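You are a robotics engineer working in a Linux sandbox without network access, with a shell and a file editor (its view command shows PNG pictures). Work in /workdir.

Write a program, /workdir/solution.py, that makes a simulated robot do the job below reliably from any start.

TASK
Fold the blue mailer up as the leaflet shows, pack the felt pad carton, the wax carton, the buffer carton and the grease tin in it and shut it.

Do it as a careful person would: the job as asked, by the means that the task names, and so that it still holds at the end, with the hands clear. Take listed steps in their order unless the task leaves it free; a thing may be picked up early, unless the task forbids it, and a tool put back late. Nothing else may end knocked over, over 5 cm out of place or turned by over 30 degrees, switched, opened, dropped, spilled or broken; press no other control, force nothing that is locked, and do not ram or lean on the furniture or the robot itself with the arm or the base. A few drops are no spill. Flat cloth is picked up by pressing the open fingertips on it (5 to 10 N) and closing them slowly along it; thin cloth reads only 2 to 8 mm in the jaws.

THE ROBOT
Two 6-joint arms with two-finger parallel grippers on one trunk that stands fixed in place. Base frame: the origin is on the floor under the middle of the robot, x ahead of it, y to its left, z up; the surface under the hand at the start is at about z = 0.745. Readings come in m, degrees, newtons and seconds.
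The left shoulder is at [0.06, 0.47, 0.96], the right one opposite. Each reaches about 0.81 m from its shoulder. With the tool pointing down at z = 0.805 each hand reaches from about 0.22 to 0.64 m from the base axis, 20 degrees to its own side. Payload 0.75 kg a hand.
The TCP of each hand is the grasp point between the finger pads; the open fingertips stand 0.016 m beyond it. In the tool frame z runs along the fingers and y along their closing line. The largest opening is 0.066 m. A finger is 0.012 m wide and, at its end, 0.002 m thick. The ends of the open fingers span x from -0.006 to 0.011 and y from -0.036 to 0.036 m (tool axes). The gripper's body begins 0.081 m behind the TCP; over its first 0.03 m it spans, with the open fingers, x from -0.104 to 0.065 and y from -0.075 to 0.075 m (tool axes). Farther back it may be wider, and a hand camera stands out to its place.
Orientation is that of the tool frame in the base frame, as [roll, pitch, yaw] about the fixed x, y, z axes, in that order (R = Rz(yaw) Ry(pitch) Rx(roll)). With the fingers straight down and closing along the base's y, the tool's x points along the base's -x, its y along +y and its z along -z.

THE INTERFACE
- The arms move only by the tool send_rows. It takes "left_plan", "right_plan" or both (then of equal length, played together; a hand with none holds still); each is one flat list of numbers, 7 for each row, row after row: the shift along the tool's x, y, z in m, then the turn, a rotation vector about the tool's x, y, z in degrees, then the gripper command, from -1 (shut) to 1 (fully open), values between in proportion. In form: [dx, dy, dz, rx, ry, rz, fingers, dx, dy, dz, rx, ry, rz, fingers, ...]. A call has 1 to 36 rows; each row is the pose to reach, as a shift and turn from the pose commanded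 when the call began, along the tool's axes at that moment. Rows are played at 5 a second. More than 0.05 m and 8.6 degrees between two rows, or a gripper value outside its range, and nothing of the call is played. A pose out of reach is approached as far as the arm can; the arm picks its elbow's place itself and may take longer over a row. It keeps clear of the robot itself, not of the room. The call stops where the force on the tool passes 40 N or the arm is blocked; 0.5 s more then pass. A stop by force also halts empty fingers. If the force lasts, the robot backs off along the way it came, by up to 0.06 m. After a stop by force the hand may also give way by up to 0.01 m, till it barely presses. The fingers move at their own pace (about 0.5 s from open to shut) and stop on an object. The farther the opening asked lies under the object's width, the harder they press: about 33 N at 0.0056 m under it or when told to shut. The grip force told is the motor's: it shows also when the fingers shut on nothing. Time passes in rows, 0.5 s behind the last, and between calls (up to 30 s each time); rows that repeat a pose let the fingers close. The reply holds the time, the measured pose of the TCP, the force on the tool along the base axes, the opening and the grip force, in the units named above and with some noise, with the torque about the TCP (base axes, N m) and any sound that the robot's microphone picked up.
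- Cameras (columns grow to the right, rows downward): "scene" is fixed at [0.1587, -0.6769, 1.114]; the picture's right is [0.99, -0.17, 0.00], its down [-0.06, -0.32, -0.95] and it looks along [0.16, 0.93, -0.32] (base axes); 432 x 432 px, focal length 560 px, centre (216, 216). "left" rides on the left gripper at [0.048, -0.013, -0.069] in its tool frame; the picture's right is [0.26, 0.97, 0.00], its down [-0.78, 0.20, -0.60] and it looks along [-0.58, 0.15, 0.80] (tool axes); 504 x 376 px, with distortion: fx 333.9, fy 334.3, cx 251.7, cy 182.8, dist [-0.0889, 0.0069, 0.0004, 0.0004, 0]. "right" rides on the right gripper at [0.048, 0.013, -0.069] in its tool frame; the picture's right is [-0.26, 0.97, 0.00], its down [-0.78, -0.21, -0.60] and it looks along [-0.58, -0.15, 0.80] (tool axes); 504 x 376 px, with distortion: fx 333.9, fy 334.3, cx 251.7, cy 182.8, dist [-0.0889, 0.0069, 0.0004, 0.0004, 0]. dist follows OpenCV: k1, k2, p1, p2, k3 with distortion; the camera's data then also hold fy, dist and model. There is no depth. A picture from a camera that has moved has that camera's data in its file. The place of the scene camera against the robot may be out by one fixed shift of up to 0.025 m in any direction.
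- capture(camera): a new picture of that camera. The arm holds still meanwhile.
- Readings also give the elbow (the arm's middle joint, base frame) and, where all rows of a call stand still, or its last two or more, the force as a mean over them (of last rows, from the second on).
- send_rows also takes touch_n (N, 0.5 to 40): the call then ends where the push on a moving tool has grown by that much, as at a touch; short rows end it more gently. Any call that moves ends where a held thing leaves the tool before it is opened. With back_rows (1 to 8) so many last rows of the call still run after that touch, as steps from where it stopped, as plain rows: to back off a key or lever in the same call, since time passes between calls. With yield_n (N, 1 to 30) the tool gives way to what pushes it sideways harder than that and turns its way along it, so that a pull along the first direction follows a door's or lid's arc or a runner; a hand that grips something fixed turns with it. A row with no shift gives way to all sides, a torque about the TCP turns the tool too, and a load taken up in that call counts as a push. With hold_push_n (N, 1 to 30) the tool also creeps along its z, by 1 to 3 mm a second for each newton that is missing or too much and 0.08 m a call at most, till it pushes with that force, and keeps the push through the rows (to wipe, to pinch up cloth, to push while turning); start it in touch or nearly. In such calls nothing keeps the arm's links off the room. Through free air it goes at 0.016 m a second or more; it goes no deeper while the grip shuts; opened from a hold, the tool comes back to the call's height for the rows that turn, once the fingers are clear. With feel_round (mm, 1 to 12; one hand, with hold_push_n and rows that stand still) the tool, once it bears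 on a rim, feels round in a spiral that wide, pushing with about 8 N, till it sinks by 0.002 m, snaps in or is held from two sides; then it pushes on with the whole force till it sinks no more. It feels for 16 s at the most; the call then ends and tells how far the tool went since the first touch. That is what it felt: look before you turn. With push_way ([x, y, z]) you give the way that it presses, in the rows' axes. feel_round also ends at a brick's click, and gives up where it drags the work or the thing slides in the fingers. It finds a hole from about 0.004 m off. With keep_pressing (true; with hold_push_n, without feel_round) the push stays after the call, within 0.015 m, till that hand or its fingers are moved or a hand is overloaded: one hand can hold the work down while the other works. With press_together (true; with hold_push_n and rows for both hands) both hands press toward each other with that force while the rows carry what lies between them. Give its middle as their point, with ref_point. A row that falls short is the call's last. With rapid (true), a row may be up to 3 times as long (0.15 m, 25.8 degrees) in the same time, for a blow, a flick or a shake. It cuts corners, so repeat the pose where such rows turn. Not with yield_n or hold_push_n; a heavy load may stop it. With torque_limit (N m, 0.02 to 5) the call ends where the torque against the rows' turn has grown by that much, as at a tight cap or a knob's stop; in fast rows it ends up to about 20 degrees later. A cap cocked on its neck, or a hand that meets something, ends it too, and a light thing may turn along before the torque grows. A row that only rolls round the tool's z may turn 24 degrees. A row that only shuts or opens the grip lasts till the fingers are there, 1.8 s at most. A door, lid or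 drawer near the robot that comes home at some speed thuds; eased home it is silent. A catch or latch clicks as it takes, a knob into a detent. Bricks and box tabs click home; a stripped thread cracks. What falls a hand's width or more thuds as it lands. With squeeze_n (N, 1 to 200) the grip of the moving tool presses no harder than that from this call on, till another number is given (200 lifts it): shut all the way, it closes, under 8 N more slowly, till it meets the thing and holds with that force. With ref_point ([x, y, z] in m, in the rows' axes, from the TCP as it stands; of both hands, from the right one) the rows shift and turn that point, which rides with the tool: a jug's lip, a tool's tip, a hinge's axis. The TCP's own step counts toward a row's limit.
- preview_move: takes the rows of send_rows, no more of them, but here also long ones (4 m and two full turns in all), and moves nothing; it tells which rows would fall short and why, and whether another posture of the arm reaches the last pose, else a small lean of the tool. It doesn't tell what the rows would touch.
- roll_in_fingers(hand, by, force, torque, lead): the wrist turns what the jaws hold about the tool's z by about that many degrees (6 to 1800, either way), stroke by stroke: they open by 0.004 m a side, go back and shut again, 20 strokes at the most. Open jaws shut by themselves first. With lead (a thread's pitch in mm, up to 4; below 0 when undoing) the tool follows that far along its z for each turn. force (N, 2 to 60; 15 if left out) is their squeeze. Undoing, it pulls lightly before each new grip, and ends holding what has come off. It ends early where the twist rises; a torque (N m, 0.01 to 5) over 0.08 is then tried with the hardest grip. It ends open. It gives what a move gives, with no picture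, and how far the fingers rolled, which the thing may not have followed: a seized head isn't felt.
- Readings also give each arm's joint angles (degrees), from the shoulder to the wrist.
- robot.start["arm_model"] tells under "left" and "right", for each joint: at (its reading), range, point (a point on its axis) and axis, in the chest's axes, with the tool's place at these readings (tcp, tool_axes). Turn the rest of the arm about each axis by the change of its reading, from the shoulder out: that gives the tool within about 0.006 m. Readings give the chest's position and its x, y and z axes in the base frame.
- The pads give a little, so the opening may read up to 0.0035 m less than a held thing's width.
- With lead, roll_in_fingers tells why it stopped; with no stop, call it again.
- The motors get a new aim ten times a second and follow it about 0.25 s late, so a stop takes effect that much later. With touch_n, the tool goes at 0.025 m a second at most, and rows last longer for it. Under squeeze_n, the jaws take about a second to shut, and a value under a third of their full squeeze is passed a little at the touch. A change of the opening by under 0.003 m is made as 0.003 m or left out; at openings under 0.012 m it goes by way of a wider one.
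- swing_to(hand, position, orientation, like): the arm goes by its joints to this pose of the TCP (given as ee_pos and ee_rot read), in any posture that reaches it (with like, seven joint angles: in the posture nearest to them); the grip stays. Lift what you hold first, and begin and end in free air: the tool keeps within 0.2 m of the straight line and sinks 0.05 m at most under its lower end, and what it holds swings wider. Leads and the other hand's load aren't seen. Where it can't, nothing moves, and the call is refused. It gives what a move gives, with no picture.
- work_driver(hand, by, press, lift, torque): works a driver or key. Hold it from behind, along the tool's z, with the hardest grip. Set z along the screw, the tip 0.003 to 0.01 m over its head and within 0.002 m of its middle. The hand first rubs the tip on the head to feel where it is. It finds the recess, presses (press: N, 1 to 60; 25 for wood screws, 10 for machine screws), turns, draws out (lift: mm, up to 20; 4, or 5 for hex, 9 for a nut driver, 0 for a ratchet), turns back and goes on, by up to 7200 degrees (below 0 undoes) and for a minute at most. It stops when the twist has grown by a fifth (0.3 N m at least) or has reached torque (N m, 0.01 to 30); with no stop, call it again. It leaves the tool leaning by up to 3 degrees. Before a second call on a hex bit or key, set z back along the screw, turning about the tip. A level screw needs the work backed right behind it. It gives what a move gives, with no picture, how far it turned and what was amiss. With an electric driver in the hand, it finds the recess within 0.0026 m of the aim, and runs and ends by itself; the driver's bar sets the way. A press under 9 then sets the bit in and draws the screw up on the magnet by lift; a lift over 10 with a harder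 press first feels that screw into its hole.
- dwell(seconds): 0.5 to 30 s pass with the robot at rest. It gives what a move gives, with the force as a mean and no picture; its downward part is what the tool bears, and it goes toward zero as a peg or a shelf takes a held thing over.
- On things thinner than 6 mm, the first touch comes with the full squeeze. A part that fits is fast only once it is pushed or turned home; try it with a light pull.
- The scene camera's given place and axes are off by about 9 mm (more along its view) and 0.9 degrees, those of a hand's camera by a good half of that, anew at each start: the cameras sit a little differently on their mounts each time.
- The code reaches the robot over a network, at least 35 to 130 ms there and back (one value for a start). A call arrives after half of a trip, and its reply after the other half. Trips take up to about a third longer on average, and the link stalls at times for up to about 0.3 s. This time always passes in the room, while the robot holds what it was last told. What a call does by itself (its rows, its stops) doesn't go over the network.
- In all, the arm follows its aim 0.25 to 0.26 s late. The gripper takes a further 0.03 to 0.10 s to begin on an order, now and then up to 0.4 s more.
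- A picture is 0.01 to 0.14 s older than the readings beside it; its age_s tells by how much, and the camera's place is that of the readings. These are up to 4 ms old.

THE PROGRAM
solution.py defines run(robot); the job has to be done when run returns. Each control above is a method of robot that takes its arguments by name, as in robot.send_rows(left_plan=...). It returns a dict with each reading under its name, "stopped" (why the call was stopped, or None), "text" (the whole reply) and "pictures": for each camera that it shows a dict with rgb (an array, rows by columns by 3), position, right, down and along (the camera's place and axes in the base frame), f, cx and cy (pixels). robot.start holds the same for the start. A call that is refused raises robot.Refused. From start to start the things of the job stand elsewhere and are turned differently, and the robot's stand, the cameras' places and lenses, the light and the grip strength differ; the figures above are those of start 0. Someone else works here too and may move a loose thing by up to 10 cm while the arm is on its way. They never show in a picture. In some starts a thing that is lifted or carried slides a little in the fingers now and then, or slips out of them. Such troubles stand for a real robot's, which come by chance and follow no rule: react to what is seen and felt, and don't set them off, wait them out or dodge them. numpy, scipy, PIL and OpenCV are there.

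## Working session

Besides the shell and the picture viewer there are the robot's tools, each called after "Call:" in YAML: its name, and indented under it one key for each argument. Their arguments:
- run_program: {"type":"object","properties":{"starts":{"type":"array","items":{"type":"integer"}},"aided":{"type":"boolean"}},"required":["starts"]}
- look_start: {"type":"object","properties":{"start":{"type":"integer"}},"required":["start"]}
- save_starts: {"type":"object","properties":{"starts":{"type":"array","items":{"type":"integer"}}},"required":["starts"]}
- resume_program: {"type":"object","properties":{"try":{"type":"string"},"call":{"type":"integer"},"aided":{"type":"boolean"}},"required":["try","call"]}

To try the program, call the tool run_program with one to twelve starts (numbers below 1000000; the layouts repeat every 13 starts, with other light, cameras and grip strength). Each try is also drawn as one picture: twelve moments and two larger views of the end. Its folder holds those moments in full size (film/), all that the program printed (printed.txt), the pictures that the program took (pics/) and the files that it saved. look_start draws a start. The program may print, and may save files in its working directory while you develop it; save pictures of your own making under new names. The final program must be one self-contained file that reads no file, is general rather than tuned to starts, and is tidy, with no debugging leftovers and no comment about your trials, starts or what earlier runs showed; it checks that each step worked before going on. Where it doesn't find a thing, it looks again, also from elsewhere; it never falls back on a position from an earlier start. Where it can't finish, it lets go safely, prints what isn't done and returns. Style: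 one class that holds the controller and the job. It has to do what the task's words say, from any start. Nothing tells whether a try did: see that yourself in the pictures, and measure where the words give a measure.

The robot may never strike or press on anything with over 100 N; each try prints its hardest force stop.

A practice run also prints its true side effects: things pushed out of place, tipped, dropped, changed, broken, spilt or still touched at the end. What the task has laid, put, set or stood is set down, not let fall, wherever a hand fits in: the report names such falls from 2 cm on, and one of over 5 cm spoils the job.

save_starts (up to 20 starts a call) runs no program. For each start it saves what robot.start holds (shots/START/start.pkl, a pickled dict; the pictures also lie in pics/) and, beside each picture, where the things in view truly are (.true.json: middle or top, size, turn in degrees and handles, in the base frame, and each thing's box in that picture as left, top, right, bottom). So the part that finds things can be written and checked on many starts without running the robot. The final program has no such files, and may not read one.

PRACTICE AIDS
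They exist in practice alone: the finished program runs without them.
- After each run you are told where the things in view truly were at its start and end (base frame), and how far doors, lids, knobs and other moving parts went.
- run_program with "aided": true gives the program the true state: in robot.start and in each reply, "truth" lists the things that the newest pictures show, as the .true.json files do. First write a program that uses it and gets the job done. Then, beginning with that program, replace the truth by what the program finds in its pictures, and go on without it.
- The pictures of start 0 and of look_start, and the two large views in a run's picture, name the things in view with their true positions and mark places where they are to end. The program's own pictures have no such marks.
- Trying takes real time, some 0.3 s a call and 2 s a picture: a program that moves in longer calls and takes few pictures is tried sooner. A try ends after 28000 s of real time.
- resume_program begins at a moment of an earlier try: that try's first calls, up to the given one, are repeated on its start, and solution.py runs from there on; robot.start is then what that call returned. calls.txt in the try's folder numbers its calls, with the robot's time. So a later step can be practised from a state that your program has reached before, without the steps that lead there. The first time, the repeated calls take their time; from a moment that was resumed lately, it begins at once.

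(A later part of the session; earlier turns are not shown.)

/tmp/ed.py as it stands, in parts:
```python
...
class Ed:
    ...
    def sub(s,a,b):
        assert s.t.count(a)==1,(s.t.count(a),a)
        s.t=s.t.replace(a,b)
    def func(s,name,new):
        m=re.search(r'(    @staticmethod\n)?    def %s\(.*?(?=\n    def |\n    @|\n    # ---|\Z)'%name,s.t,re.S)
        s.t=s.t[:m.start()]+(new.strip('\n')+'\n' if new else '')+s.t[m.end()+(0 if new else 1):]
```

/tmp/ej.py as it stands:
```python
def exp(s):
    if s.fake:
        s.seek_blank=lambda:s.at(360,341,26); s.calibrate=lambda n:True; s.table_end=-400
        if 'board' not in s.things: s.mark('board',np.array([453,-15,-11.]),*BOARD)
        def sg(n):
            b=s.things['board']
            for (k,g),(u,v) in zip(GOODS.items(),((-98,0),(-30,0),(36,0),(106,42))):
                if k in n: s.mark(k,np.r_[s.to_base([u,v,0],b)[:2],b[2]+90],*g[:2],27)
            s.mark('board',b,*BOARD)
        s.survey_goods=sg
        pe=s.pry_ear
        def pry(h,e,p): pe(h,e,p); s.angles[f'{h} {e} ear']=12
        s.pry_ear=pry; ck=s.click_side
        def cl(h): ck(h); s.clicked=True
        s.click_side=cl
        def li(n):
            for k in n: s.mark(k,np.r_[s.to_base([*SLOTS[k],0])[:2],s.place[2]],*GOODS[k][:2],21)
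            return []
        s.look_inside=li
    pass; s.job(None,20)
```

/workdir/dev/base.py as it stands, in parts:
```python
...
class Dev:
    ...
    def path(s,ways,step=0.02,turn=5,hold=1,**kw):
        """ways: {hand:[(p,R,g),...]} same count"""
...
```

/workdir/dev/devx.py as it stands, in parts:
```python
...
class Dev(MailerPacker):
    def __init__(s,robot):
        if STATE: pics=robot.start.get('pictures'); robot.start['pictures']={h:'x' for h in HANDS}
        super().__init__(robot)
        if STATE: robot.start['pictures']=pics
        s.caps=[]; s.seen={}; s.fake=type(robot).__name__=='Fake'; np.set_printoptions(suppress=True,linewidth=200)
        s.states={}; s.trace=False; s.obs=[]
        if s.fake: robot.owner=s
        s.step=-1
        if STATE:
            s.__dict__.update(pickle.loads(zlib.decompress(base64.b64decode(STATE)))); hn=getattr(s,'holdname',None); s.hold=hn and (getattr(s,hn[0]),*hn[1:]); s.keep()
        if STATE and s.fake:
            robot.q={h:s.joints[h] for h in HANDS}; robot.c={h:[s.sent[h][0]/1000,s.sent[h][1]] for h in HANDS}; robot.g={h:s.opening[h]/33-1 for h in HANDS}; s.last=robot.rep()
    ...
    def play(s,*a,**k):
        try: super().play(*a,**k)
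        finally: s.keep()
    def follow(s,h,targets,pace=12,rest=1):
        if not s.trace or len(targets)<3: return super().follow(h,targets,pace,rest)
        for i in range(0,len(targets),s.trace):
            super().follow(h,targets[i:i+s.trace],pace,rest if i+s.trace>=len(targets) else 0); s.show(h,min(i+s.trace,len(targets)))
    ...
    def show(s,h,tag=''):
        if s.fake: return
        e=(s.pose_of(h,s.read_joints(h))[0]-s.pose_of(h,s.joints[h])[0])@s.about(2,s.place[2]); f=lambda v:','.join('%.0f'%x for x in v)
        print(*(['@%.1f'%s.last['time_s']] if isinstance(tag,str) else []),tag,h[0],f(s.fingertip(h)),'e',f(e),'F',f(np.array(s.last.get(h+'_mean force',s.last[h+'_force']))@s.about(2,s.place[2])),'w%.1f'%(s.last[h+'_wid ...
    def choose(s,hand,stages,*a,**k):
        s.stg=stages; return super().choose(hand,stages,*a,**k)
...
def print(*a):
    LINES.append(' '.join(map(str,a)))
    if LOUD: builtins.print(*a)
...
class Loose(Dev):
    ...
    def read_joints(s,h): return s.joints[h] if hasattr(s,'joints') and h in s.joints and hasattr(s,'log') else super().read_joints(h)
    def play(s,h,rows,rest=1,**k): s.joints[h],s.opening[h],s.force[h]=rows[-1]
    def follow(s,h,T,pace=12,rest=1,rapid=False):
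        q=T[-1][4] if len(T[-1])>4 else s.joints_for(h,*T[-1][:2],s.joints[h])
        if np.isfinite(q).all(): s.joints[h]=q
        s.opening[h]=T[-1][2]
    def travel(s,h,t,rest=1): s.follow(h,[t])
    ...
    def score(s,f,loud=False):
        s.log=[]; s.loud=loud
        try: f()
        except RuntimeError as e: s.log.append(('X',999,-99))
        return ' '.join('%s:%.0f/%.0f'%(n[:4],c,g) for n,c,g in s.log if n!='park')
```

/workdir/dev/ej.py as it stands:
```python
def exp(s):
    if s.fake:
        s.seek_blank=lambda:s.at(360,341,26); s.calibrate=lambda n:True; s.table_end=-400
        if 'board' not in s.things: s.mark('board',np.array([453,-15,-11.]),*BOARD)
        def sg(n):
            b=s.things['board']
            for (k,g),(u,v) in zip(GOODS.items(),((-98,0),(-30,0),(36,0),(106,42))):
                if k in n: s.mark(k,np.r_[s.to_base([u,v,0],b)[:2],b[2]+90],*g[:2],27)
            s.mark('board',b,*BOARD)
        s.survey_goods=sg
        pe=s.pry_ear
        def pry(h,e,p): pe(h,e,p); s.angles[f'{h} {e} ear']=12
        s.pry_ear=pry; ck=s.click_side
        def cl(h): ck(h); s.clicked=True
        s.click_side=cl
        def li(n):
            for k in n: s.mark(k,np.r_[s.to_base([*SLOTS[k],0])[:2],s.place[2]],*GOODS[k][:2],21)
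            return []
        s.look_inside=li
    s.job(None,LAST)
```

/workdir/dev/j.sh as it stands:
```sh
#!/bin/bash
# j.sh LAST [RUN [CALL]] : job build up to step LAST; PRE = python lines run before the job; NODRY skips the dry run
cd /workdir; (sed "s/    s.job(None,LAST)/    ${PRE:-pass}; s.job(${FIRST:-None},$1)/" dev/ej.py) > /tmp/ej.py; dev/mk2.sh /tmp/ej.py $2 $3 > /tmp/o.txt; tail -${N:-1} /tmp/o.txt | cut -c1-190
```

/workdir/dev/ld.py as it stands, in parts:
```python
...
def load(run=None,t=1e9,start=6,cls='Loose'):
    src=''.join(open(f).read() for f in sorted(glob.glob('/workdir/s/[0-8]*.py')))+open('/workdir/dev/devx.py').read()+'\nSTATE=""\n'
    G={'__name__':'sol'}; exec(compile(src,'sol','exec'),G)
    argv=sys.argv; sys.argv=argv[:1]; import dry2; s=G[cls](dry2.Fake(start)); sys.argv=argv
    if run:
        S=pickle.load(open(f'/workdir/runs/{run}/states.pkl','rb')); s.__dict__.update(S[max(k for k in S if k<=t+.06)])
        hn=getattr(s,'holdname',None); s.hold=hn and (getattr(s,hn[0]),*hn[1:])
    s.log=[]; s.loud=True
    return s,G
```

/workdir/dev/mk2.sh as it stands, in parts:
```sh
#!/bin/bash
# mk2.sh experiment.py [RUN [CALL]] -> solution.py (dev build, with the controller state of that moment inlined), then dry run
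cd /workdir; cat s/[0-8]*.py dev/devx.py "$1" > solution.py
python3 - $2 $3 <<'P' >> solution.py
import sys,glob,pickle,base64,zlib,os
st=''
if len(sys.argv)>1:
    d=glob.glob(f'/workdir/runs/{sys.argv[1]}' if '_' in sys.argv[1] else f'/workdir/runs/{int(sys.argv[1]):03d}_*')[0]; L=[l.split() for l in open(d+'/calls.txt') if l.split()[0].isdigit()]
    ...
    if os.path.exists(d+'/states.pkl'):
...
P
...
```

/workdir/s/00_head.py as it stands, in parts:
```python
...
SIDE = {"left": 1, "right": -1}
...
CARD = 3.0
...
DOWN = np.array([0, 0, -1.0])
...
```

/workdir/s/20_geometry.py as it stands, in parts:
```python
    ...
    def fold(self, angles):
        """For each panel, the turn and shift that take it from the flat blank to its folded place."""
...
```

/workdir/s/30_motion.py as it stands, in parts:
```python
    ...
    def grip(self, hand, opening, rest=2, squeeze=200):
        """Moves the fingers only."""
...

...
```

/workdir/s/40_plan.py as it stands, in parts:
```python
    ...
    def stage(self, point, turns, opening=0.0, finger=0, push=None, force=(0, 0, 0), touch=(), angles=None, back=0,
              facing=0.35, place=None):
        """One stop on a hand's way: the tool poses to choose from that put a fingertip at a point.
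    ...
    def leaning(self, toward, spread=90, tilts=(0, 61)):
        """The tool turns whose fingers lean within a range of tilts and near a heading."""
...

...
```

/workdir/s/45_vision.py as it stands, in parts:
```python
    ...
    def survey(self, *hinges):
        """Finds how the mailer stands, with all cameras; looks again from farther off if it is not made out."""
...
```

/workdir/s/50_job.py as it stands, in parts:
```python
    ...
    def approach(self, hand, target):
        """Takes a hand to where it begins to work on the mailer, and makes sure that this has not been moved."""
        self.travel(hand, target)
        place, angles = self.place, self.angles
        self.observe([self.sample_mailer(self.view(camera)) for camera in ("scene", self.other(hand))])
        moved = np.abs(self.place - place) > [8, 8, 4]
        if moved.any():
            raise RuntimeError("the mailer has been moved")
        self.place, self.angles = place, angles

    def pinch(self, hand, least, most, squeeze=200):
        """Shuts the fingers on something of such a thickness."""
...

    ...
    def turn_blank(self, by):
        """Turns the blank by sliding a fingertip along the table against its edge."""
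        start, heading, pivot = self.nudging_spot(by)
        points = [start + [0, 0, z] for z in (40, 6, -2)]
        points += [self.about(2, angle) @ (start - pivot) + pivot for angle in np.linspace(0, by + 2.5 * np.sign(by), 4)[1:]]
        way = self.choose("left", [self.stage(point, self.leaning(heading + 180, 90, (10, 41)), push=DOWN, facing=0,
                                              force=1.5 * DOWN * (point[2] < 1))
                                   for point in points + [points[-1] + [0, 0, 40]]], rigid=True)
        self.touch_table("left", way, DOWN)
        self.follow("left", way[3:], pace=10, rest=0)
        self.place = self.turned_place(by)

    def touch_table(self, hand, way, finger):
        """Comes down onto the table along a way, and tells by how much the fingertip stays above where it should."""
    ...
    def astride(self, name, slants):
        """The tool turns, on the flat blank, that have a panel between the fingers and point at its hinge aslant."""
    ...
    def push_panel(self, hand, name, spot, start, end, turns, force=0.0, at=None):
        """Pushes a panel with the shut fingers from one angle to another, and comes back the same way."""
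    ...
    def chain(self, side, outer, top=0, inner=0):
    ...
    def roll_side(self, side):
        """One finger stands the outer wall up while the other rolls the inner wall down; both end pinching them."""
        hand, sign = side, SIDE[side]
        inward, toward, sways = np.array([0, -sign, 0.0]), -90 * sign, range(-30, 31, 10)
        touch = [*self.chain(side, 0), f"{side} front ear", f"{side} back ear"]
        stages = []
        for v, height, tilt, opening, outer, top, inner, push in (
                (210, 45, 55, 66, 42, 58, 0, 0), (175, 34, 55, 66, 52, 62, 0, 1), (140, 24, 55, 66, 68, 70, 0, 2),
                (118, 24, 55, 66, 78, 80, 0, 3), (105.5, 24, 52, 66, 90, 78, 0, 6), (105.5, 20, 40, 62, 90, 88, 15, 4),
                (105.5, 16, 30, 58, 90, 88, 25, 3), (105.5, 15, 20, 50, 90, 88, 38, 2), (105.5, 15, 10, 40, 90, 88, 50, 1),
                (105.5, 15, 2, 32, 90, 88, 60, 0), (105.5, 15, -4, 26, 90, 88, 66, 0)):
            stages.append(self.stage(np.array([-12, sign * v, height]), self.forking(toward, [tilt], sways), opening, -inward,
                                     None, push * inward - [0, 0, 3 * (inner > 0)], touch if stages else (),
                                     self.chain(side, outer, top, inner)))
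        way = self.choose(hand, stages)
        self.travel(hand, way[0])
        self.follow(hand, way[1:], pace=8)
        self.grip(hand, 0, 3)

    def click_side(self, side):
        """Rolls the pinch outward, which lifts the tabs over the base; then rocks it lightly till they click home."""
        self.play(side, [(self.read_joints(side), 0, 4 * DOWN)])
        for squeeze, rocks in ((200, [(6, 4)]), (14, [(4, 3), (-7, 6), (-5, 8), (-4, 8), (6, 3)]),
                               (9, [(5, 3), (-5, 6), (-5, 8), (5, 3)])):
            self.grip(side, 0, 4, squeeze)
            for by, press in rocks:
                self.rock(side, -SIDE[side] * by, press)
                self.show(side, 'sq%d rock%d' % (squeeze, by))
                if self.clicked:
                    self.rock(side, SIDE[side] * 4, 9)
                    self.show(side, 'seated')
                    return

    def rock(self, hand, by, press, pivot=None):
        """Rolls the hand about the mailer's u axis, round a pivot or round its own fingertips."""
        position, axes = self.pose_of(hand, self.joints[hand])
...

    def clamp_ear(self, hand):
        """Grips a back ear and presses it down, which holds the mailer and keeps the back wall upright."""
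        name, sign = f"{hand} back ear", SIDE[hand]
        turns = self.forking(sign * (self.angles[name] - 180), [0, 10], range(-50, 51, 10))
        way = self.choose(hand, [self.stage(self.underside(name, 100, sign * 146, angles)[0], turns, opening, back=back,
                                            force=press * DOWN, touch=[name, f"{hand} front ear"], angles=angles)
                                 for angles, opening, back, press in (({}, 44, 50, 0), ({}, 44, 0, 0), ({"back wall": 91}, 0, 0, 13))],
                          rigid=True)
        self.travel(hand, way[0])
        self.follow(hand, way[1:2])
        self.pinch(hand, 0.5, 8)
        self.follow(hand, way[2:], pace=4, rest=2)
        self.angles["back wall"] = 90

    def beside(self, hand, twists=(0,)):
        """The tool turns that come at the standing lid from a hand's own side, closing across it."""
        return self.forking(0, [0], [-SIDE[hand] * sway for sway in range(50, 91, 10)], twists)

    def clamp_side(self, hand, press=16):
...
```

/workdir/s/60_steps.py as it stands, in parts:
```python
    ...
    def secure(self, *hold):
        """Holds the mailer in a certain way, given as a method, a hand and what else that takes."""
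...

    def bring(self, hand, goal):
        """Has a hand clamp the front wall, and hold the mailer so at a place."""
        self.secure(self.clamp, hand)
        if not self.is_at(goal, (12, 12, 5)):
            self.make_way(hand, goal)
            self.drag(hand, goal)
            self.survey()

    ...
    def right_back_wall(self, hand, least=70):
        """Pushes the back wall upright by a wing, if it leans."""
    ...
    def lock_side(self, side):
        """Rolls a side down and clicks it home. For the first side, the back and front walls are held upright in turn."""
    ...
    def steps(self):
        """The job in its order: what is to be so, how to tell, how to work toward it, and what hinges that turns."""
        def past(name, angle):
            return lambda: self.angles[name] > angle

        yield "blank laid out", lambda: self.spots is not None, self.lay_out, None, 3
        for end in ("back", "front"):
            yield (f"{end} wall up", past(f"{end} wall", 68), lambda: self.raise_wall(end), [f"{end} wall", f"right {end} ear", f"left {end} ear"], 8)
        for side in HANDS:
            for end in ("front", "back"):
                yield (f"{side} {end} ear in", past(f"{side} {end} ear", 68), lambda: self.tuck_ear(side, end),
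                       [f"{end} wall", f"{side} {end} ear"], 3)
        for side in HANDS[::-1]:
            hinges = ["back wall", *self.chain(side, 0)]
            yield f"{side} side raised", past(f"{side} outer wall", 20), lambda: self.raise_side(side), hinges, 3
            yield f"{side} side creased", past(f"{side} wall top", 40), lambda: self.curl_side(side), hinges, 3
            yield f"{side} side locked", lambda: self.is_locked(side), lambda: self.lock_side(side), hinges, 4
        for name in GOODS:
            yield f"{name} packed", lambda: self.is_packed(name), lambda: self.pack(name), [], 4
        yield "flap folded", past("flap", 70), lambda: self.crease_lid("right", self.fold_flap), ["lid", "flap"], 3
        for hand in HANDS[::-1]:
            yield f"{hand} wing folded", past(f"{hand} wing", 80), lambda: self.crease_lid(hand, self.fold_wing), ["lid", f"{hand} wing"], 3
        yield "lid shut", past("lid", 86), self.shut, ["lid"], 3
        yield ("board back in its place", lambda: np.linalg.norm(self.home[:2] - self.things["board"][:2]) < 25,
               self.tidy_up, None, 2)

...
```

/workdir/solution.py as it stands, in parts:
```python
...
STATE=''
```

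```bash
cd /workdir && for s in 0 1 5; do echo start $s; grep -E 'rolled|rock|seated' runs/110_start$s/trace.txt | cut -c1-125; done; grep -E 'rolled|rock|seated' runs/10[345]_start6/printed.txt | cut -c23-150 | head -24
```

```text
start 0
@767.8 rolled r -6,-99,20 e 6,-7,6 F -9,-14,11 w9.0  M349,141,13 riw=123 row=90 rfe=90 rwt=56 rbe=90 lfe=81 fw=80
@792.0 sq200 rock6 r -8,-98,20 e 0,0,-0 F 8,10,2 w8.2  fw=84
@794.8 sq14 rock4 r -7,-97,19 e 0,1,-0 F 8,10,0 w9.0 
@796.1 sq14 rock-7 r -9,-98,19 e -1,-0,-1 F -9,-11,7 w8.6  riw=109 rwt=71 fw=86
@797.8 sq14 rock-5 r -9,-99,18 e -1,-0,-2 F -4,-6,8 w9.5  riw=103 rwt=78
@799.5 sq14 rock-4 r -6,-99,18 e 2,-1,-2 F -4,-7,8 w12.4  M351,150,13 riw=100 rwt=80 heard: click, click
@801.2 seated r -5,-100,17 e 3,-2,-2 F -1,-3,10 w16.2  M352,150,13
start 1
@846.8 rolled r -11,-101,12 e 1,-9,-2 F 3,-1,4 w8.9  M383,136,33 row=90 riw=113 lbe=76 rfe=90 rbe=90 rwt=67 low=1
@879.7 sq200 rock6 r -2,-100,10 e -0,0,-1 F 14,7,-2 w8.3  M374,140,33 fw=87
@882.4 sq14 rock4 r -3,-100,10 e -2,1,-1 F 9,4,0 w9.3  M373,139,33
@883.8 sq14 rock-7 r -3,-101,10 e -2,0,-1 F -11,-4,7 w8.7  riw=104 rwt=76 fw=89
@885.4 sq14 rock-5 r -3,-101,9 e -2,-0,-2 F -7,-3,8 w9.5  riw=101 rwt=80 heard: click, click
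@887.1 seated r -3,-102,9 e -1,-1,-2 F -10,-5,9 w12.2 
@1008.4 rolled l -10,97,17 e 2,5,3 F -1,10,10 w8.7  M431,59,26 low=90 liw=108 lfe=90 lwt=72 lbe=90
@1013.3 sq200 rock6 l -10,96,17 e -0,-0,-0 F 2,-8,0 w8.3  M431,58,25
@1016.0 sq14 rock4 l -11,96,16 e -0,-0,-0 F 2,-9,0 w9.2  M431,58,26
@1017.4 sq14 rock-7 l -12,98,16 e -1,2,-1 F -1,10,7 w8.7  M430,60,26 liw=101 lwt=79
@1019.1 sq14 rock-5 l -12,98,16 e -2,2,-1 F -1,12,10 w9.7  heard: click, click
@1020.4 seated l -12,100,15 e -1,3,-2 F -2,16,11 w13.7  M430,59,26
start 5
@880.7 rolled r -9,-102,15 e 3,-11,1 F -1,-3,7 w9.0  M391,135,34 row=90 riw=112 lbe=76 rfe=90 rwt=68 rbe=90 lfe=85 low=2
@916.0 sq200 rock6 r -2,-99,15 e -0,0,-0 F 16,7,-0 w8.2  M387,137,35
@918.9 sq14 rock4 r -2,-99,15 e -0,1,-0 F 17,6,-1 w9.2  fw=88
@920.4 sq14 rock-7 r -4,-100,14 e -1,-0,-1 F -14,-6,6 w8.7  M387,136,34 riw=104 rwt=76
@922.1 sq14 rock-5 r -4,-100,14 e -1,-1,-1 F -12,-6,6 w9.5  riw=100 rwt=80 heard: click, click
@923.9 seated r -4,-101,14 e -1,-2,-2 F 1,-1,8 w11.7 
@1065.4 rolled l -12,88,18 e 0,-3,4 F 1,8,7 w26.2  M433,62,26 liw=66 low=90 lfe=90 lwt=95 lbe=90
@1071.4 sq200 rock6 l -11,93,19 e 1,4,1 F 1,-3,5 w8.3  M435,58,26 liw=111 lwt=69
@1074.8 sq14 rock4 l -11,92,18 e 1,4,0 F 1,-4,4 w9.5 
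@1076.8 sq14 rock-7 l -11,93,18 e 1,4,-0 F -0,13,11 w8.8  liw=102 lwt=79
@1078.1 sq14 rock-5 l -11,93,17 e 1,4,-1 F 0,14,12 w9.4  liw=100 lwt=80 heard: click, click
@1079.9 seated l -11,94,17 e 1,6,-1 F -1,20,13 w12.2 
d.txt:@954.5 rolled r 2,-92,19 e 2,-1,5 F -2,-3,9 w5.6  M382,130,28 t1 riw=6 rbe=88 row=-3 rwt=150
d.txt:@971.2 rolled r -8,-101,15 e 4,-9,1 F -3,-5,7 w8.8  M378,126,26 row=90 riw=111 rwt=69
d.txt:@1000.7 sq200 rock6 r -11,-99,15 e 0,0,-0 F 12,8,-1 w8.4  M372,135,26
d.txt:@1004.0 sq14 rock4 r -11,-99,15 e 0,1,-1 F 12,7,-1 w9.6  M372,134,26
d.txt:@1005.3 sq14 rock-7 r -13,-100,14 e -2,-0,-1 F -9,-7,6 w8.6  M371,133,25 riw=100 rwt=80 fw=88 heard: click, click
d.txt:@1154.0 rolled l -11,88,19 e 1,-4,5 F -0,7,6 w26.8  liw=64 lwt=96
d.txt:@1160.0 sq200 rock6 l -9,91,19 e 3,3,-0 F 2,-5,2 w8.4  M436,54,25 liw=109 lwt=71
d.txt:@1163.3 sq14 rock4 l -9,91,19 e 3,3,-0 F 2,-6,1 w9.6  M436,54,25
d.txt:@1164.7 sq14 rock-7 l -9,92,18 e 2,4,-1 F -1,14,10 w8.8  M436,55,26 liw=101 lwt=80 heard: click, click
d.txt:@1165.8 seated l -9,92,17 e 2,4,-2 F -1,15,13 w9.2 
```

```bash
cd /workdir && python3 - <<'E'
s=open('dev/mk2.sh').read()
new='''#!/bin/bash
# mk2.sh experiment.py [RUN CALL]... -> solution.py (dev build, with the controller states of those moments inlined), then dry run
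cd /workdir; cat s/[0-8]*.py dev/devx.py "$1" > solution.py; shift
python3 - "$@" <<'P' >> solution.py
import sys,glob,pickle,base64,zlib,os
ST={}; a=sys.argv[1:]
for run,c in zip(a[::2],a[1::2]):
    d=glob.glob(f'/workdir/runs/{run}')[0]; L=[l.split() for l in open(d+'/calls.txt') if l.split()[0].isdigit()]
    if c[0]=='t': c=[l[0] for l in L if float(l[1])<=float(c[1:])+.06][-1]
    c=[l[0] for l in L if int(l[0])<=int(c) and l[-1]=='send_rows'][-1]; t=[float(l[1]) for l in L if l[0]==c][0]
    S=pickle.load(open(d+'/states.pkl','rb')); k=max(x for x in S if x<=t+.06); ST[t]=base64.b64encode(zlib.compress(pickle.dumps(S[k]))).decode(); print('state',k,run,'call',c,file=sys.stderr)
print(f'STATES={ST!r}')
P
ulimit -v 5000000; python3 -u dev/dry2.py ${START:-4} $1 2>/tmp/err || grep -v "^ *[~^]*$" /tmp/err | tail -${TB:-3}
'''
open('dev/mk2.sh','w').write(new)
s=open('dev/devx.py').read()
s=s.replace("    def __init__(s,robot):\n","    def __init__(s,robot):\n        t0=robot.start['time_s']; STATE=globals().get('STATE') or (STATES and (next(iter(STATES.values())) if type(robot).__name__=='Fake' else STATES[min(STATES,key=lambda t:abs(t-t0))]))\n",1)
open('dev/devx.py','w').write(s)
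s=open('dev/j.sh').read().replace('/tmp/ej.py $2 $3','/tmp/ej.py "${@:2}"'); open('dev/j.sh','w').write(s)
E
cat dev/ld.py dev/dry2.py; head -3 runs/114_start2/calls.txt; awk '$2>955 && $2<972{printf "%s:%s:%s ",$1,$2,substr($4,1,3)}' runs/114_start2/calls.txt
```

```text
import sys,pickle,glob,runpy,numpy as np
sys.path.insert(0,'/workdir/dev'); np.set_printoptions(suppress=True,precision=1,linewidth=200)
def load(run=None,t=1e9,start=6,cls='Loose'):
    src=''.join(open(f).read() for f in sorted(glob.glob('/workdir/s/[0-8]*.py')))+open('/workdir/dev/devx.py').read()+'\nSTATE=""\n'
    G={'__name__':'sol'}; exec(compile(src,'sol','exec'),G)
    argv=sys.argv; sys.argv=argv[:1]; import dry2; s=G[cls](dry2.Fake(start)); sys.argv=argv
    if run:
        S=pickle.load(open(f'/workdir/runs/{run}/states.pkl','rb')); s.__dict__.update(S[max(k for k in S if k<=t+.06)])
        hn=getattr(s,'holdname',None); s.hold=hn and (getattr(s,hn[0]),*hn[1:])
    s.log=[]; s.loud=True
    return s,G
import sys,pickle,runpy,os,glob,time; sys.path.insert(0,'/workdir/dev')
from kin import *
class Fake:
    class Refused(Exception): pass
    def __init__(s,n):
        s.start=pickle.load(open(f'/workdir/shots/{n}/start.pkl','rb'))
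        if len(sys.argv)>2: s.start.update(pickle.load(open(glob.glob(f'/workdir/runs/{sys.argv[2]}/log.pkl' if '_' in sys.argv[2] else f'/workdir/runs/{int(sys.argv[2]):03d}_*/log.pkl')[0],'rb'))[-1][1])
        s.start['truth']=None; s.s=dict(s.start); s.c={h:[np.array(s.s[h+'_ee_pos']),RPY(s.s[h+'_ee_rot'])] for h in SH}; s.g={h:s.s[h+'_width']/.033-1 for h in SH}; s.rows=0
    def rep(s):
        for h in SH: s.s[h+'_ee_pos']=list(s.c[h][0]); s.s[h+'_ee_rot']=list(toRPY(s.c[h][1])); s.s[h+'_width']=(s.g[h]+1)*.033
        if hasattr(s,'owner'):
            for h in SH: s.s[h+'_joint angles']=list(np.insert(s.owner.joints[h],2,0))
        return dict(s.s,stopped=None,text='')
    def swing_to(s,hand,position,orientation,like=None): s.c[hand]=[np.array(position),RPY(orientation)]; return s.rep()
    def send_rows(s,left_plan=None,right_plan=None,**k):
        for h,pl in (('left',left_plan),('right',right_plan)):
            if pl is None: continue
            a=np.array(pl).reshape(-1,7); assert len(a)<=36 and np.isfinite(a).all(); b=np.vstack([np.zeros(7),a]); assert np.linalg.norm(np.diff(b[:,:3],axis=0),axis=1).max()<=.05*(3 if k.get('rapid') else 1)
            r=Rot.from_rotvec(b[:,3:6],degrees=True); assert np.degrees((r[:-1].inv()*r[1:]).magnitude()).max()<8.6*(3 if k.get('rapid') else 1); assert abs(a[:,6]).max()<=1
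            s.dv=max(getattr(s,'dv',0),np.linalg.norm(np.diff(b[:,3:6],axis=0),axis=1).max())
            p,R=s.c[h]; s.c[h]=[p+R@a[-1,:3],R@Rot.from_rotvec(a[-1,3:6],degrees=True).as_matrix()]; s.g[h]=a[-1,6]; s.rows+=len(a)+2.5
        return s.rep()
    def capture(s,camera): return {**s.rep(),'pictures':s.start['pictures']}
    def dwell(s,seconds): return s.rep()
if __name__=='__main__':
    os.chdir('/tmp'); t=time.time(); f=Fake(int(sys.argv[1])); runpy.run_path('/workdir/solution.py')['run'](f)
    print('dry ok: robot %.0f s, cpu %.1f s, max rotvec step %.1f'%(f.rows/5,time.time()-t,getattr(f,'dv',0)))
1 0.3 s capture
2 0.5 s capture
3 1.5 s capture
488:956.2:sen 489:956.3:cap 490:956.5:cap 491:960.3:sen 492:960.5:cap 493:960.6:cap 494:964.3:sen 495:965.9:sen 496:967.2:sen 497:968.2:sen 498:969.8:sen 499:971.2:sen 
```

```bash
cd /workdir && sed -i 's/STATE=""\\n/STATES={}\\n/' dev/ld.py && cat > dev/e68.py <<'E'
def exp(s):
    side='right'; s.clicked=False
    s.play(side, [(s.read_joints(side), 0, 4 * DOWN)])
    s.grip(side,0,4,200); s.rock(side,6,4); s.show(side,'out')
    first=True
    for squeeze in (22,200,22,14):
        s.grip(side,0,4,5); s.show(side,'light')
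        s.rock(side,4 if first else 14,2); s.show(side,'back'); first=False
        s.grip(side,0,4,squeeze)
        for by,press in ((-6,6),(-4,8),(-4,8)):
            s.rock(side,by,press); s.show(side,'sq%d %d'%(squeeze,by))
            if s.clicked: return
E
START=2 dev/mk2.sh dev/e68.py 114_start2 496 114_start3 t1065.5 | tail -1
```

```text
dry ok: robot 35 s, cpu 0.4 s, max rotvec step 5.2
state 967.2 114_start2 call 496
state 1065.4 114_start3 call 556
```

Call:
resume_program:
  try: "114_start2"
  call: 496
  aided: true

```text
start 2: the program ran to its end; ended at 989 s after 15 calls; force stops 0; side effects: spares box front is still touched; spares box right side is still touched; spares box right inner is still touched; picture: runs/115_start2/film.png
truly, at the start (base frame, m): blue mailer middle [0.316, 0.228, 0.746], turned -72.0 degrees; felt pad carton middle [0.39, -0.311, 0.763], turned -180.0 degrees; blue mailer inside top [0.32, 0.23, 0.748], turned -72.0 degrees; wax carton middle [0.39, -0.243, 0.763], turned -180.0 degrees; buffer carton middle [0.39, -0.177, 0.763], turned -180.0 degrees; grease tin middle [0.348, -0.107, 0.763], turned -180.0 degrees; spares board middle [0.39, -0.213, 0.749], turned -180.0 degrees; blue mailer right outer wall middle [0.359, 0.099, 0.746], turned to 0.0 degrees (shut 90.0, open 0.0); blue mailer right front ear middle [0.268, 0.078, 0.746], turned to -0.0 degrees (shut 90.0, open 0.0); blue mailer right wall top middle [0.37, 0.065, 0.746], turned to 0.0 degrees (shut 90.0, open 0.0); blue mailer front wall middle [0.227, 0.199, 0.746], turned to 0.0 degrees (shut 90.0, open 0.0); blue mailer right back ear middle [0.444, 0.137, 0.746], turned to 0.0 degrees (shut 90.0, open 0.0);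 blue mailer right inner wall middle [0.381, 0.032, 0.746], turned to 0.0 degrees (shut 90.0, open 0.0); blue mailer back wall middle [0.405, 0.258, 0.746], turned to -0.0 degrees (shut 90.0, open 0.0); blue mailer right lid wing middle [0.53, 0.177, 0.746], turned to 0.0 degrees (shut 90.0, open 0.0); blue mailer left outer wall middle [0.273, 0.357, 0.746], turned to 0.0 degrees (shut 90.0, open 0.0)
truly, at the end (base frame, m): blue mailer middle [0.382, 0.136, 0.746], turned -61.0 degrees; felt pad carton middle [0.39, -0.355, 0.763], turned 179.0 degrees; blue mailer inside top [0.385, 0.138, 0.748], turned -61.0 degrees; wax carton middle [0.392, -0.287, 0.763], turned 179.0 degrees; buffer carton middle [0.393, -0.221, 0.763], turned 179.0 degrees; grease tin middle [0.353, -0.15, 0.763], turned 179.0 degrees; blue mailer right outer wall middle [0.431, 0.045, 0.779], turned to 90.4 degrees (shut 90.0, open 0.0); blue mailer right inner wall middle [0.428, 0.051, 0.781], turned to 100.6 degrees (shut 90.0, open 0.0); blue mailer right front ear middle [0.399, 0.031, 0.779], turned to 89.9 degrees (shut 90.0, open 0.0); blue mailer right wall top middle [0.429, 0.049, 0.812], turned to 79.8 degrees (shut 90.0, open 0.0); blue mailer right back ear middle [0.463, 0.066, 0.781], turned to 90.0 degrees (shut 90.0, open 0.0); blue mailer front wall middle [0.327, 0.106, 0.779], turned to 88.2 degrees (shut 90.0, open 0.0); blue mailer left outer wall middle [0.317, 0.255, 0.748], turned to 2.1 degrees (shut 90.0, open 0.0); blue mailer left back ear middle [0.364, 0.249, 0.78], turned to 72.6 degrees (shut 90.0, open 0.0); blue mailer back wall middle [0.439, 0.167, 0.779], turned to 83.7 degrees (shut 90.0, open 0.0); blue mailer right lid wing middle [0.503, 0.07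, 0.872], turned to 1.3 degrees (shut 90.0, open 0.0)
truly, parts that move: blue mailer right outer wall turns from 90 (shut) to 0 (open) degrees: 0 at the start, 0 to 90.4 on the way, 90.4 at the end; blue mailer right front ear turns from 90 (shut) to 0 (open) degrees: -0 at the start, -10 to 171.8 on the way, 89.9 at the end; blue mailer right wall top turns from 90 (shut) to 0 (open) degrees: 0 at the start, 0 to 114.5 on the way, 79.8 at the end; blue mailer front wall turns from 90 (shut) to 0 (open) degrees: 0 at the start, 0 to 148.5 on the way, 88.2 at the end; blue mailer right back ear turns from 90 (shut) to 0 (open) degrees: 0 at the start, -9.3 to 146 on the way, 90 at the end; blue mailer right inner wall turns from 90 (shut) to 0 (open) degrees: 0 at the start, -0.6 to 122.2 on the way, 100.6 at the end; blue mailer back wall turns from 90 (shut) to 0 (open) degrees: -0 at the start, -0 to 147.2 on the way, 83.7 at the end; blue mailer right lid wing turns from 90 (shut) to 0 (open) degrees: 0 at the start, 0 to 3.6 on the way, 1.3 at the end
DONE @989
```

Call:
resume_program:
  try: "114_start3"
  call: 556
  aided: true

```text
start 3: the program ran to its end; ended at 1086 s after 13 calls; force stops 2, the hardest at 40 N; side effects: spares kit was pushed out of place; spares box front is still touched; spares box right side is still touched; spares box right inner is still touched; picture: runs/116_start3/film.png
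truly, at the start (base frame, m): blue mailer middle [0.377, 0.241, 0.746], turned -101.0 degrees; felt pad carton middle [0.452, -0.258, 0.763], turned -140.0 degrees; blue mailer inside top [0.381, 0.24, 0.748], turned -101.0 degrees; wax carton middle [0.408, -0.206, 0.763], turned -140.0 degrees; buffer carton middle [0.366, -0.156, 0.763], turned -140.0 degrees; grease tin middle [0.288, -0.129, 0.763], turned -140.0 degrees; spares board middle [0.389, -0.183, 0.749], turned -140.0 degrees; blue mailer right front ear middle [0.261, 0.134, 0.746], turned to -0.0 degrees (shut 90.0, open 0.0); blue mailer right wall top middle [0.343, 0.072, 0.746], turned to 0.0 degrees (shut 90.0, open 0.0); blue mailer right inner wall middle [0.336, 0.038, 0.746], turned to 0.0 degrees (shut 90.0, open 0.0); blue mailer right outer wall middle [0.35, 0.107, 0.746], turned to 0.0 degrees (shut 90.0, open 0.0); blue mailer front wall middle [0.285, 0.259, 0.746], turned to 0.0 degrees (shut 90.0, open 0.0); blue mailer right back ear middle [0.442, 0.097, 0.746], turned to 0.0 degrees (shut 90.0, open 0.0); blue mailer back wall middle [0.469, 0.222, 0.746], turned to -0.0 degrees (shut 90.0, open 0.0); blue mailer right lid wing middle [0.537, 0.09, 0.746], turned to 0.0 degrees (shut 90.0, open 0.0); blue mailer left front ear middle [0.311, 0.384, 0.746], turned to -0.0 degrees (shut 90.0, open 0.0)
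truly, at the end (base frame, m): blue mailer middle [0.372, 0.129, 0.746], turned -65.0 degrees; felt pad carton middle [0.463, -0.339, 0.763], turned -134.0 degrees; blue mailer inside top [0.376, 0.131, 0.748], turned -65.0 degrees; wax carton middle [0.414, -0.292, 0.763], turned -134.0 degrees; buffer carton middle [0.367, -0.245, 0.763], turned -134.0 degrees; grease tin middle [0.288, -0.226, 0.763], turned -135.0 degrees; blue mailer right outer wall middle [0.416, 0.036, 0.779], turned to 90.3 degrees (shut 90.0, open 0.0); blue mailer right inner wall middle [0.414, 0.042, 0.781], turned to 100.3 degrees (shut 90.0, open 0.0); blue mailer right front ear middle [0.384, 0.024, 0.778], turned to 89.8 degrees (shut 90.0, open 0.0); blue mailer right wall top middle [0.415, 0.04, 0.812], turned to 80.0 degrees (shut 90.0, open 0.0); blue mailer right back ear middle [0.446, 0.054, 0.778], turned to 89.8 degrees (shut 90.0, open 0.0); blue mailer front wall middle [0.316, 0.103, 0.779], turned to 88.3 degrees (shut 90.0, open 0.0); blue mailer left front ear middle [0.296, 0.207, 0.778], turned to 84.1 degrees (shut 90.0, open 0.0); blue mailer left back ear middle [0.357, 0.244, 0.778], turned to 68.2 degrees (shut 90.0, open 0.0); blue mailer left outer wall middle [0.313, 0.252, 0.747], turned to 1.3 degrees (shut 90.0, open 0.0); blue mailer back wall middle [0.428, 0.156, 0.779], turned to 89.8 degrees (shut 90.0, open 0.0)
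truly, parts that move: blue mailer right front ear turns from 90 (shut) to 0 (open) degrees: -0 at the start, -9.8 to 172 on the way, 89.8 at the end; blue mailer right wall top turns from 90 (shut) to 0 (open) degrees: 0 at the start, 0 to 101.3 on the way, 80 at the end; blue mailer right inner wall turns from 90 (shut) to 0 (open) degrees: 0 at the start, -0.1 to 122.4 on the way, 100.3 at the end; blue mailer right outer wall turns from 90 (shut) to 0 (open) degrees: 0 at the start, 0 to 90.4 on the way, 90.3 at the end; blue mailer front wall turns from 90 (shut) to 0 (open) degrees: 0 at the start, 0 to 148.2 on the way, 88.3 at the end; blue mailer right back ear turns from 90 (shut) to 0 (open) degrees: 0 at the start, -10.2 to 145.8 on the way, 89.8 at the end; blue mailer back wall turns from 90 (shut) to 0 (open) degrees: -0 at the start, -0 to 147.7 on the way, 89.8 at the end; blue mailer right lid wing turns from 90 (shut) to 0 (open) degrees: 0 at the start, -0.9 to 5.4 on the way, 5.4 at the end
DONE @1086
```

```bash
cd /workdir; ls -ld --time-style=full-iso runs/11[56]*/trace.txt | cut -c30-; cut -c1-120 runs/11[56]*/trace.txt
```

```text
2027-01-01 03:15:29.338110585 +0000 runs/115_start2/trace.txt
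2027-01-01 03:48:08.590869435 +0000 runs/116_start3/trace.txt
@971.4 out r -8,-98,17 e 0,0,-0 F 14,7,1 w8.4  M383,138,29 row=90 riw=120 rfe=90 rwt=60 rbe=90 lfe=84 fw=83 low=2 lbe=73
@973.0 light r -8,-98,17 e 0,0,-0 F 7,4,0 w9.1 
@974.8 back r -8,-98,17 e 0,0,-1 F 12,6,-1 w10.1 
@977.8 sq22 -6 r -9,-99,16 e -1,-0,-1 F -10,-6,7 w8.6  M382,137,29 riw=112 rwt=68 fw=87
@979.0 sq22 -4 r -9,-99,16 e -1,-1,-1 F -10,-6,9 w8.7  riw=110 rwt=70
@980.3 sq22 -4 r -9,-99,16 e -1,-1,-2 F -11,-7,8 w9.3  riw=109 rwt=71
@981.9 light r -9,-99,16 e -1,-1,-2 F -12,-7,9 w10.3 
@983.5 back r -9,-98,14 e -1,0,-3 F 12,7,-1 w10.1  bw=83
@986.6 sq200 -6 r -10,-99,14 e -2,-1,-3 F -11,-6,6 w8.2  M382,136,28 riw=104 rwt=76 fw=88
@987.8 sq200 -4 r -10,-100,14 e -2,-1,-4 F -11,-7,8 w8.4  riw=102 rwt=78
@989.0 sq200 -4 r -10,-100,14 e -2,-1,-4 F -11,-7,8 w9.1  M382,136,29 riw=101 rwt=80 heard: click, click
DONE @989
@1069.7 out r -13,-99,15 e 0,1,-0 F 13,7,1 w8.3  M374,132,26 row=90 riw=119 rfe=90 rwt=61 rbe=90 fw=83 lfe=84 rw=5 lbe=6
@1071.4 light r -14,-99,15 e 0,1,-0 F 9,5,-0 w9.0 
@1073.1 back r -14,-99,15 e -0,1,-1 F 14,8,-2 w9.7  riw=118 rwt=62 fw=86
@1076.3 sq22 -6 r -16,-100,14 e -2,-0,-1 F -11,-7,7 w8.5  M373,131,26 riw=111 rwt=69 fw=87
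@1077.5 sq22 -4 r -16,-100,14 e -2,-1,-1 F -10,-7,8 w9.0  riw=107 rwt=73
@1079.3 sq22 -4 r -15,-101,14 e -1,-1,-1 F -12,-9,9 w9.9  M373,131,26 riw=104 rwt=76
@1081.0 light r -15,-101,14 e -1,-1,-2 F -3,-3,8 w10.8  M373,131,26
@1082.6 back r -15,-99,12 e -1,0,-4 F 14,8,-4 w9.7 
@1085.8 sq200 -6 r -18,-101,11 e -4,-1,-4 F -11,-7,5 w8.3  M372,129,25 riw=100 rwt=80 bw=90 heard: click, click
DONE @1086
```

```bash
cd /workdir && nproc
grep -n "def lock_side" -A3 s/60_steps.py | head; grep -c ratchet s/50_job.py; cat dev/ed.py | head -20
```

```text
2
160:    def lock_side(self, side):
161-        """Rolls a side down and clicks it home. For the first side, the back and front walls are held upright in turn."""
162-        holder, first = self.other(side), not self.is_locked(self.other(side))
163-        self.bring(holder, (380, 125, 28) if side == "right" else (425, 65, 27))
0
import re
class Ed:
    def __init__(s,p): s.p='/workdir/'+p; s.t=open(s.p).read()
    def __enter__(s): return s
    def __exit__(s,e,*a):
        if not e: open(s.p,'w').write(s.t)
    def sub(s,a,b):
        assert s.t.count(a)==1,(s.t.count(a),a)
        s.t=s.t.replace(a,b)
    def func(s,name,new):
        m=re.search(r'(    @staticmethod\n)?    def %s\(.*?(?=\n    def |\n    @|\n    # ---|\Z)'%name,s.t,re.S)
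        s.t=s.t[:m.start()]+(new.strip('\n')+'\n' if new else '')+s.t[m.end()+(0 if new else 1):]
```

```bash
cd /workdir && cat > /tmp/p.py <<'E'
import sys; sys.path.insert(0,'/workdir/dev')
from ed import Ed
with Ed('s/50_job.py') as e:
    e.func('click_side','''    def click_side(self, side):
        """Works the pinched inner wall down till its tabs click: the hand rolls out gripping lightly, and in gripping hard."""
        sign = SIDE[side]
        self.play(side, [(self.read_joints(side), 0, 4 * DOWN)], 4)
        self.rock(side, -6 * sign, 4)
        for back, squeeze in ((4, 22), (14, 200), (14, 200), (14, 200)):
            self.grip(side, 0, 4, 5)
            self.rock(side, -back * sign, 2)
            self.grip(side, 0, 4, squeeze)
            for by, press in ((6, 6), (4, 8), (4, 8)):
                self.rock(side, by * sign, press)
                self.show(side, 'sq%d rock%d' % (squeeze, by))
                if self.clicked:
                    self.rock(side, 3 * sign, 9)
                    return
''')
    e.func('clamp_ear','''    def clamp_ear(self, hand):
        """Grips a back ear and turns it forward and down, which holds the mailer and keeps the back wall upright."""
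        name, sign, start = f"{hand} back ear", SIDE[hand], self.angles["back wall"]
        flat, stages = self.astride(name, -sign * np.arange(30, 141, 10)), []
        self.angles[name] -= 3
        for wall, opening, back, press in ((start, 44, 50, 0), (start, 44, 0, 0), ((start + 90) / 2, 0, 0, 5), (90, 0, 0, 13)):
            turn, shift = self.fold({**self.angles, "back wall": wall})[name]
            stages.append(self.stage(turn @ [104, sign * 138, CARD / 2] + shift, turn @ flat, opening, back=back,
                                     force=press * DOWN, touch=[name, f"{hand} front ear"], angles={"back wall": wall}))
        way = self.choose(hand, stages, rigid=True)
        self.approach(hand, way[0])
        self.follow(hand, way[1:2])
        self.show(hand, 'astride')
        self.pinch(hand, 0.5, 8)
        self.follow(hand, way[2:], pace=4, rest=2)
        self.show(hand, 'upright')
        self.angles["back wall"] = 90
''')
    e.sub('''        self.travel(hand, target)
        place, angles = self.place, self.angles
''','''        self.travel(hand, target)
        if self.holder:
            return
        place, angles = self.place, self.angles
''')
    e.sub('''        self.follow(hand, way[1:], pace=8)
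        self.grip(hand, 0, 3)
''','''        self.follow(hand, way[1:], pace=8)
        self.pinch(hand, 7, 32)
''')
with Ed('s/60_steps.py') as e:
    e.sub('''    def bring(self, hand, goal):
        """Has a hand clamp the front wall, and hold the mailer so at a place."""
        self.secure(self.clamp, hand)
''','''    def bring(self, hand, goal, hold=None):
        """Has a hand clamp the front wall, or take another hold, and keep the mailer so at a place."""
        self.secure(hold or self.clamp, hand)
''')
    e.sub('''        self.bring(holder, (380, 125, 28) if side == "right" else (425, 65, 27))
        if first:
            self.secure(self.clamp_ear, holder)
        wall = f"{side} outer wall"
        if self.angles[wall] < 37:
            self.push_panel(side, wall, (0, SIDE[side] * 158), self.angles[wall] - 14, 92,
                            self.leaning(-90 * SIDE[side], 50, (30, 51)), 4)
            self.angles[wall] = 40
            self.survey(*self.chain(side, 0))
        self.clicked = False
        self.roll_side(side)
        self.show(side, 'rolled')
''','''        wall, spot = f"{side} outer wall", (380, 125, 28) if side == "right" else (425, 65, 27)
        self.bring(holder, spot)
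        if self.angles[wall] < 37:
            self.push_panel(side, wall, (0, SIDE[side] * 158), self.angles[wall] - 14, 92,
                            self.leaning(-90 * SIDE[side], 50, (30, 51)), 4)
            self.angles[wall] = 45
            self.survey(*self.chain(side, 0))
        if first:
            self.right_back_wall(side)
            self.bring(holder, spot, self.clamp_ear)
        self.clicked = False
        self.roll_side(side)
''')
    e.sub('lambda: self.lock_side(side), hinges, 4','lambda: self.lock_side(side), hinges, 5')
E
python3 /tmp/p.py; cat > /tmp/q.py <<'E'
import sys; sys.path.insert(0,'/workdir/dev')
from ld import *
for bw in (58,74):
    s,G=load('114_start8',726); s.angles['back wall']=bw; s.angles['right outer wall']=45; s.holder='x'
    if bw==58: print(s.score(lambda:s.right_back_wall('right') ,True) if 0 else '')
    print(s.score(lambda:s.clamp_ear('left'),True)) if not setattr(s,'pinch',lambda *a:None) else 0
    print(s.score(lambda:s.roll_side('right'),True))
s,G=load('114_start8',718); s.survey=lambda *a:None; s.angles['right outer wall']=45; print(s.angles['back wall'],s.score(lambda:s.right_back_wall('right') ,True))
E
python3 /tmp/q.py 2>&1 | cut -c1-170; grep -B3 -A6 'front wall up: the' runs/114_start7/trace.txt | cut -c1-130
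```

```text
choose l q5 50 cost 60 gap 33 13 13 8 | -112/7/100 -112/7/100 -27/15/15 -14/30/0 lw:b[ 79 -33 -59] 14 lid:b[ 85   8 -48] 20
clam:60/8
choose r q5 58 cost 93 gap 24 33 39 29 15 9 2 3 2 2 2 | 78/56/97 78/56/97 43/28/133 -11/20/-168 rw:b[-115  -10  -93] 3 fw:b[ 47   1 -43] 21
roll:93/2
choose l q5 40 cost 21 gap 33 13 13 8 | -27/15/15 -27/15/15 -18/22/5 -14/30/0 lw:b[ 79 -33 -59] 14 lid:b[ 85   8 -48] 20
clam:21/8
choose r q5 58 cost 93 gap 24 33 39 29 15 9 2 3 2 2 2 | 78/56/97 78/56/97 43/28/133 -11/20/-168 rw:b[-115  -10  -93] 3 fw:b[ 47   1 -43] 21
roll:93/2
choose r q5 50 cost 462 gap 10 17 25 23 11 | 59/58/-29 45/57/-15 68/54/-8 76/41/-1 rw:f 11 lid:f 45
60.08105998581485 push:462/10
@380 obs5 0.07 337,158,7 e-2,0,1 bw=74 lbe=3 rbe=-9?
== 1 front wall up @380
@403 obs6 0.10 395,149,7 e-3,1,1
front wall up: the left arm was stopped: stopped in row 5 (left hand): the force on the tool passed its limit at 42 N (the reading
   TROUBLE @416.8  M398,148,6 lbe=2
   at raise_wall:1484 shift_blank:1457 turn_blank:996 follow:1721 follow:370 play:1718 play:328
@429 obs7 0.09 395,149,7 e-3,1,1 fw=-0? lfe=1 rfe=1
@445 obs8 0.09 433,150,-14 e-3,1,1
@450 obs9 0.10 432,151,-14 e-4,2,1
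@453.6 pinned r -1,-59,5 e -1,-4,-1 F -5,-10,22 w0.0  M436,149,-15 rbe=-9 bw=67
```

```bash
cd /workdir && cat > /tmp/p.py <<'E'
import sys; sys.path.insert(0,'/workdir/dev')
from ed import Ed
with Ed('s/60_steps.py') as e:
    e.sub('''            self.right_back_wall(side)
            self.bring(holder, spot''','''            self.bring(holder, spot''')
with Ed('s/50_job.py') as e:
    e.sub('''        self.touch_table("left", way, DOWN)
        self.follow("left", way[3:], pace=10, rest=0)
''','''        floor = self.touch_table("left", way, DOWN)
        self.show("left", 'floor %.1f' % floor)
        self.follow("left", [(position + [0, 0, np.clip(floor + 2, 0, 4)], *rest) for position, *rest in way[3:]], pace=10, rest=0)
''')
E
python3 /tmp/p.py; grep -h floor runs/11[04]_*/trace.txt | awk '{printf "%s ",$3}'; sed -n '/def turn_blank/,/def pry_ear/p' s/50_job.py | head -14
```

```text
1.4 1.4 1.6 2.8 2.9 1.0 1.8 3.1 1.2 2.7 1.7 1.2 2.8 0.9 1.8 0.5 2.0     def turn_blank(self, by):
        """Turns the blank by sliding a fingertip along the table against its edge."""
        start, heading, pivot = self.nudging_spot(by)
        points = [start + [0, 0, z] for z in (40, 6, -2)]
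        points += [self.about(2, angle) @ (start - pivot) + pivot for angle in np.linspace(0, by + 2.5 * np.sign(by), 4)[1:]]
        way = self.choose("left", [self.stage(point, self.leaning(heading + 180, 90, (10, 41)), push=DOWN, facing=0,
                                              force=1.5 * DOWN * (point[2] < 1))
                                   for point in points + [points[-1] + [0, 0, 40]]], rigid=True)
        floor = self.touch_table("left", way, DOWN)
        self.show("left", 'floor %.1f' % floor)
        self.follow("left", [(position + [0, 0, np.clip(floor + 2, 0, 4)], *rest) for position, *rest in way[3:]], pace=10, rest=0)
        self.place = self.turned_place(by)

    def touch_table(self, hand, way, finger):
```

```bash
cd /workdir && cat > /tmp/p.py <<'E'
import sys; sys.path.insert(0,'/workdir/dev')
from ed import Ed
with Ed('s/50_job.py') as e:
    e.sub('''        self.follow("left", [(position + [0, 0, np.clip(floor + 2, 0, 4)], *rest) for position, *rest in way[3:]], pace=10, rest=0)
''','''        self.follow("left", [(position + [0, 0, np.clip(floor, 0, 3)], *rest) for position, *rest in way[3:]], pace=10, rest=0)
''')
    e.sub('force=1.5 * DOWN * (point[2] < 1))','force=DOWN * (1.5 if point[2] < 0 else 0.5 * (point[2] < 1)))')
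E
python3 /tmp/p.py; START=6 N=3 dev/j.sh 20
```

```text
DONE @0
DONE @0
dry ok: robot 1080 s, cpu 28.8 s, max rotvec step 7.9
```

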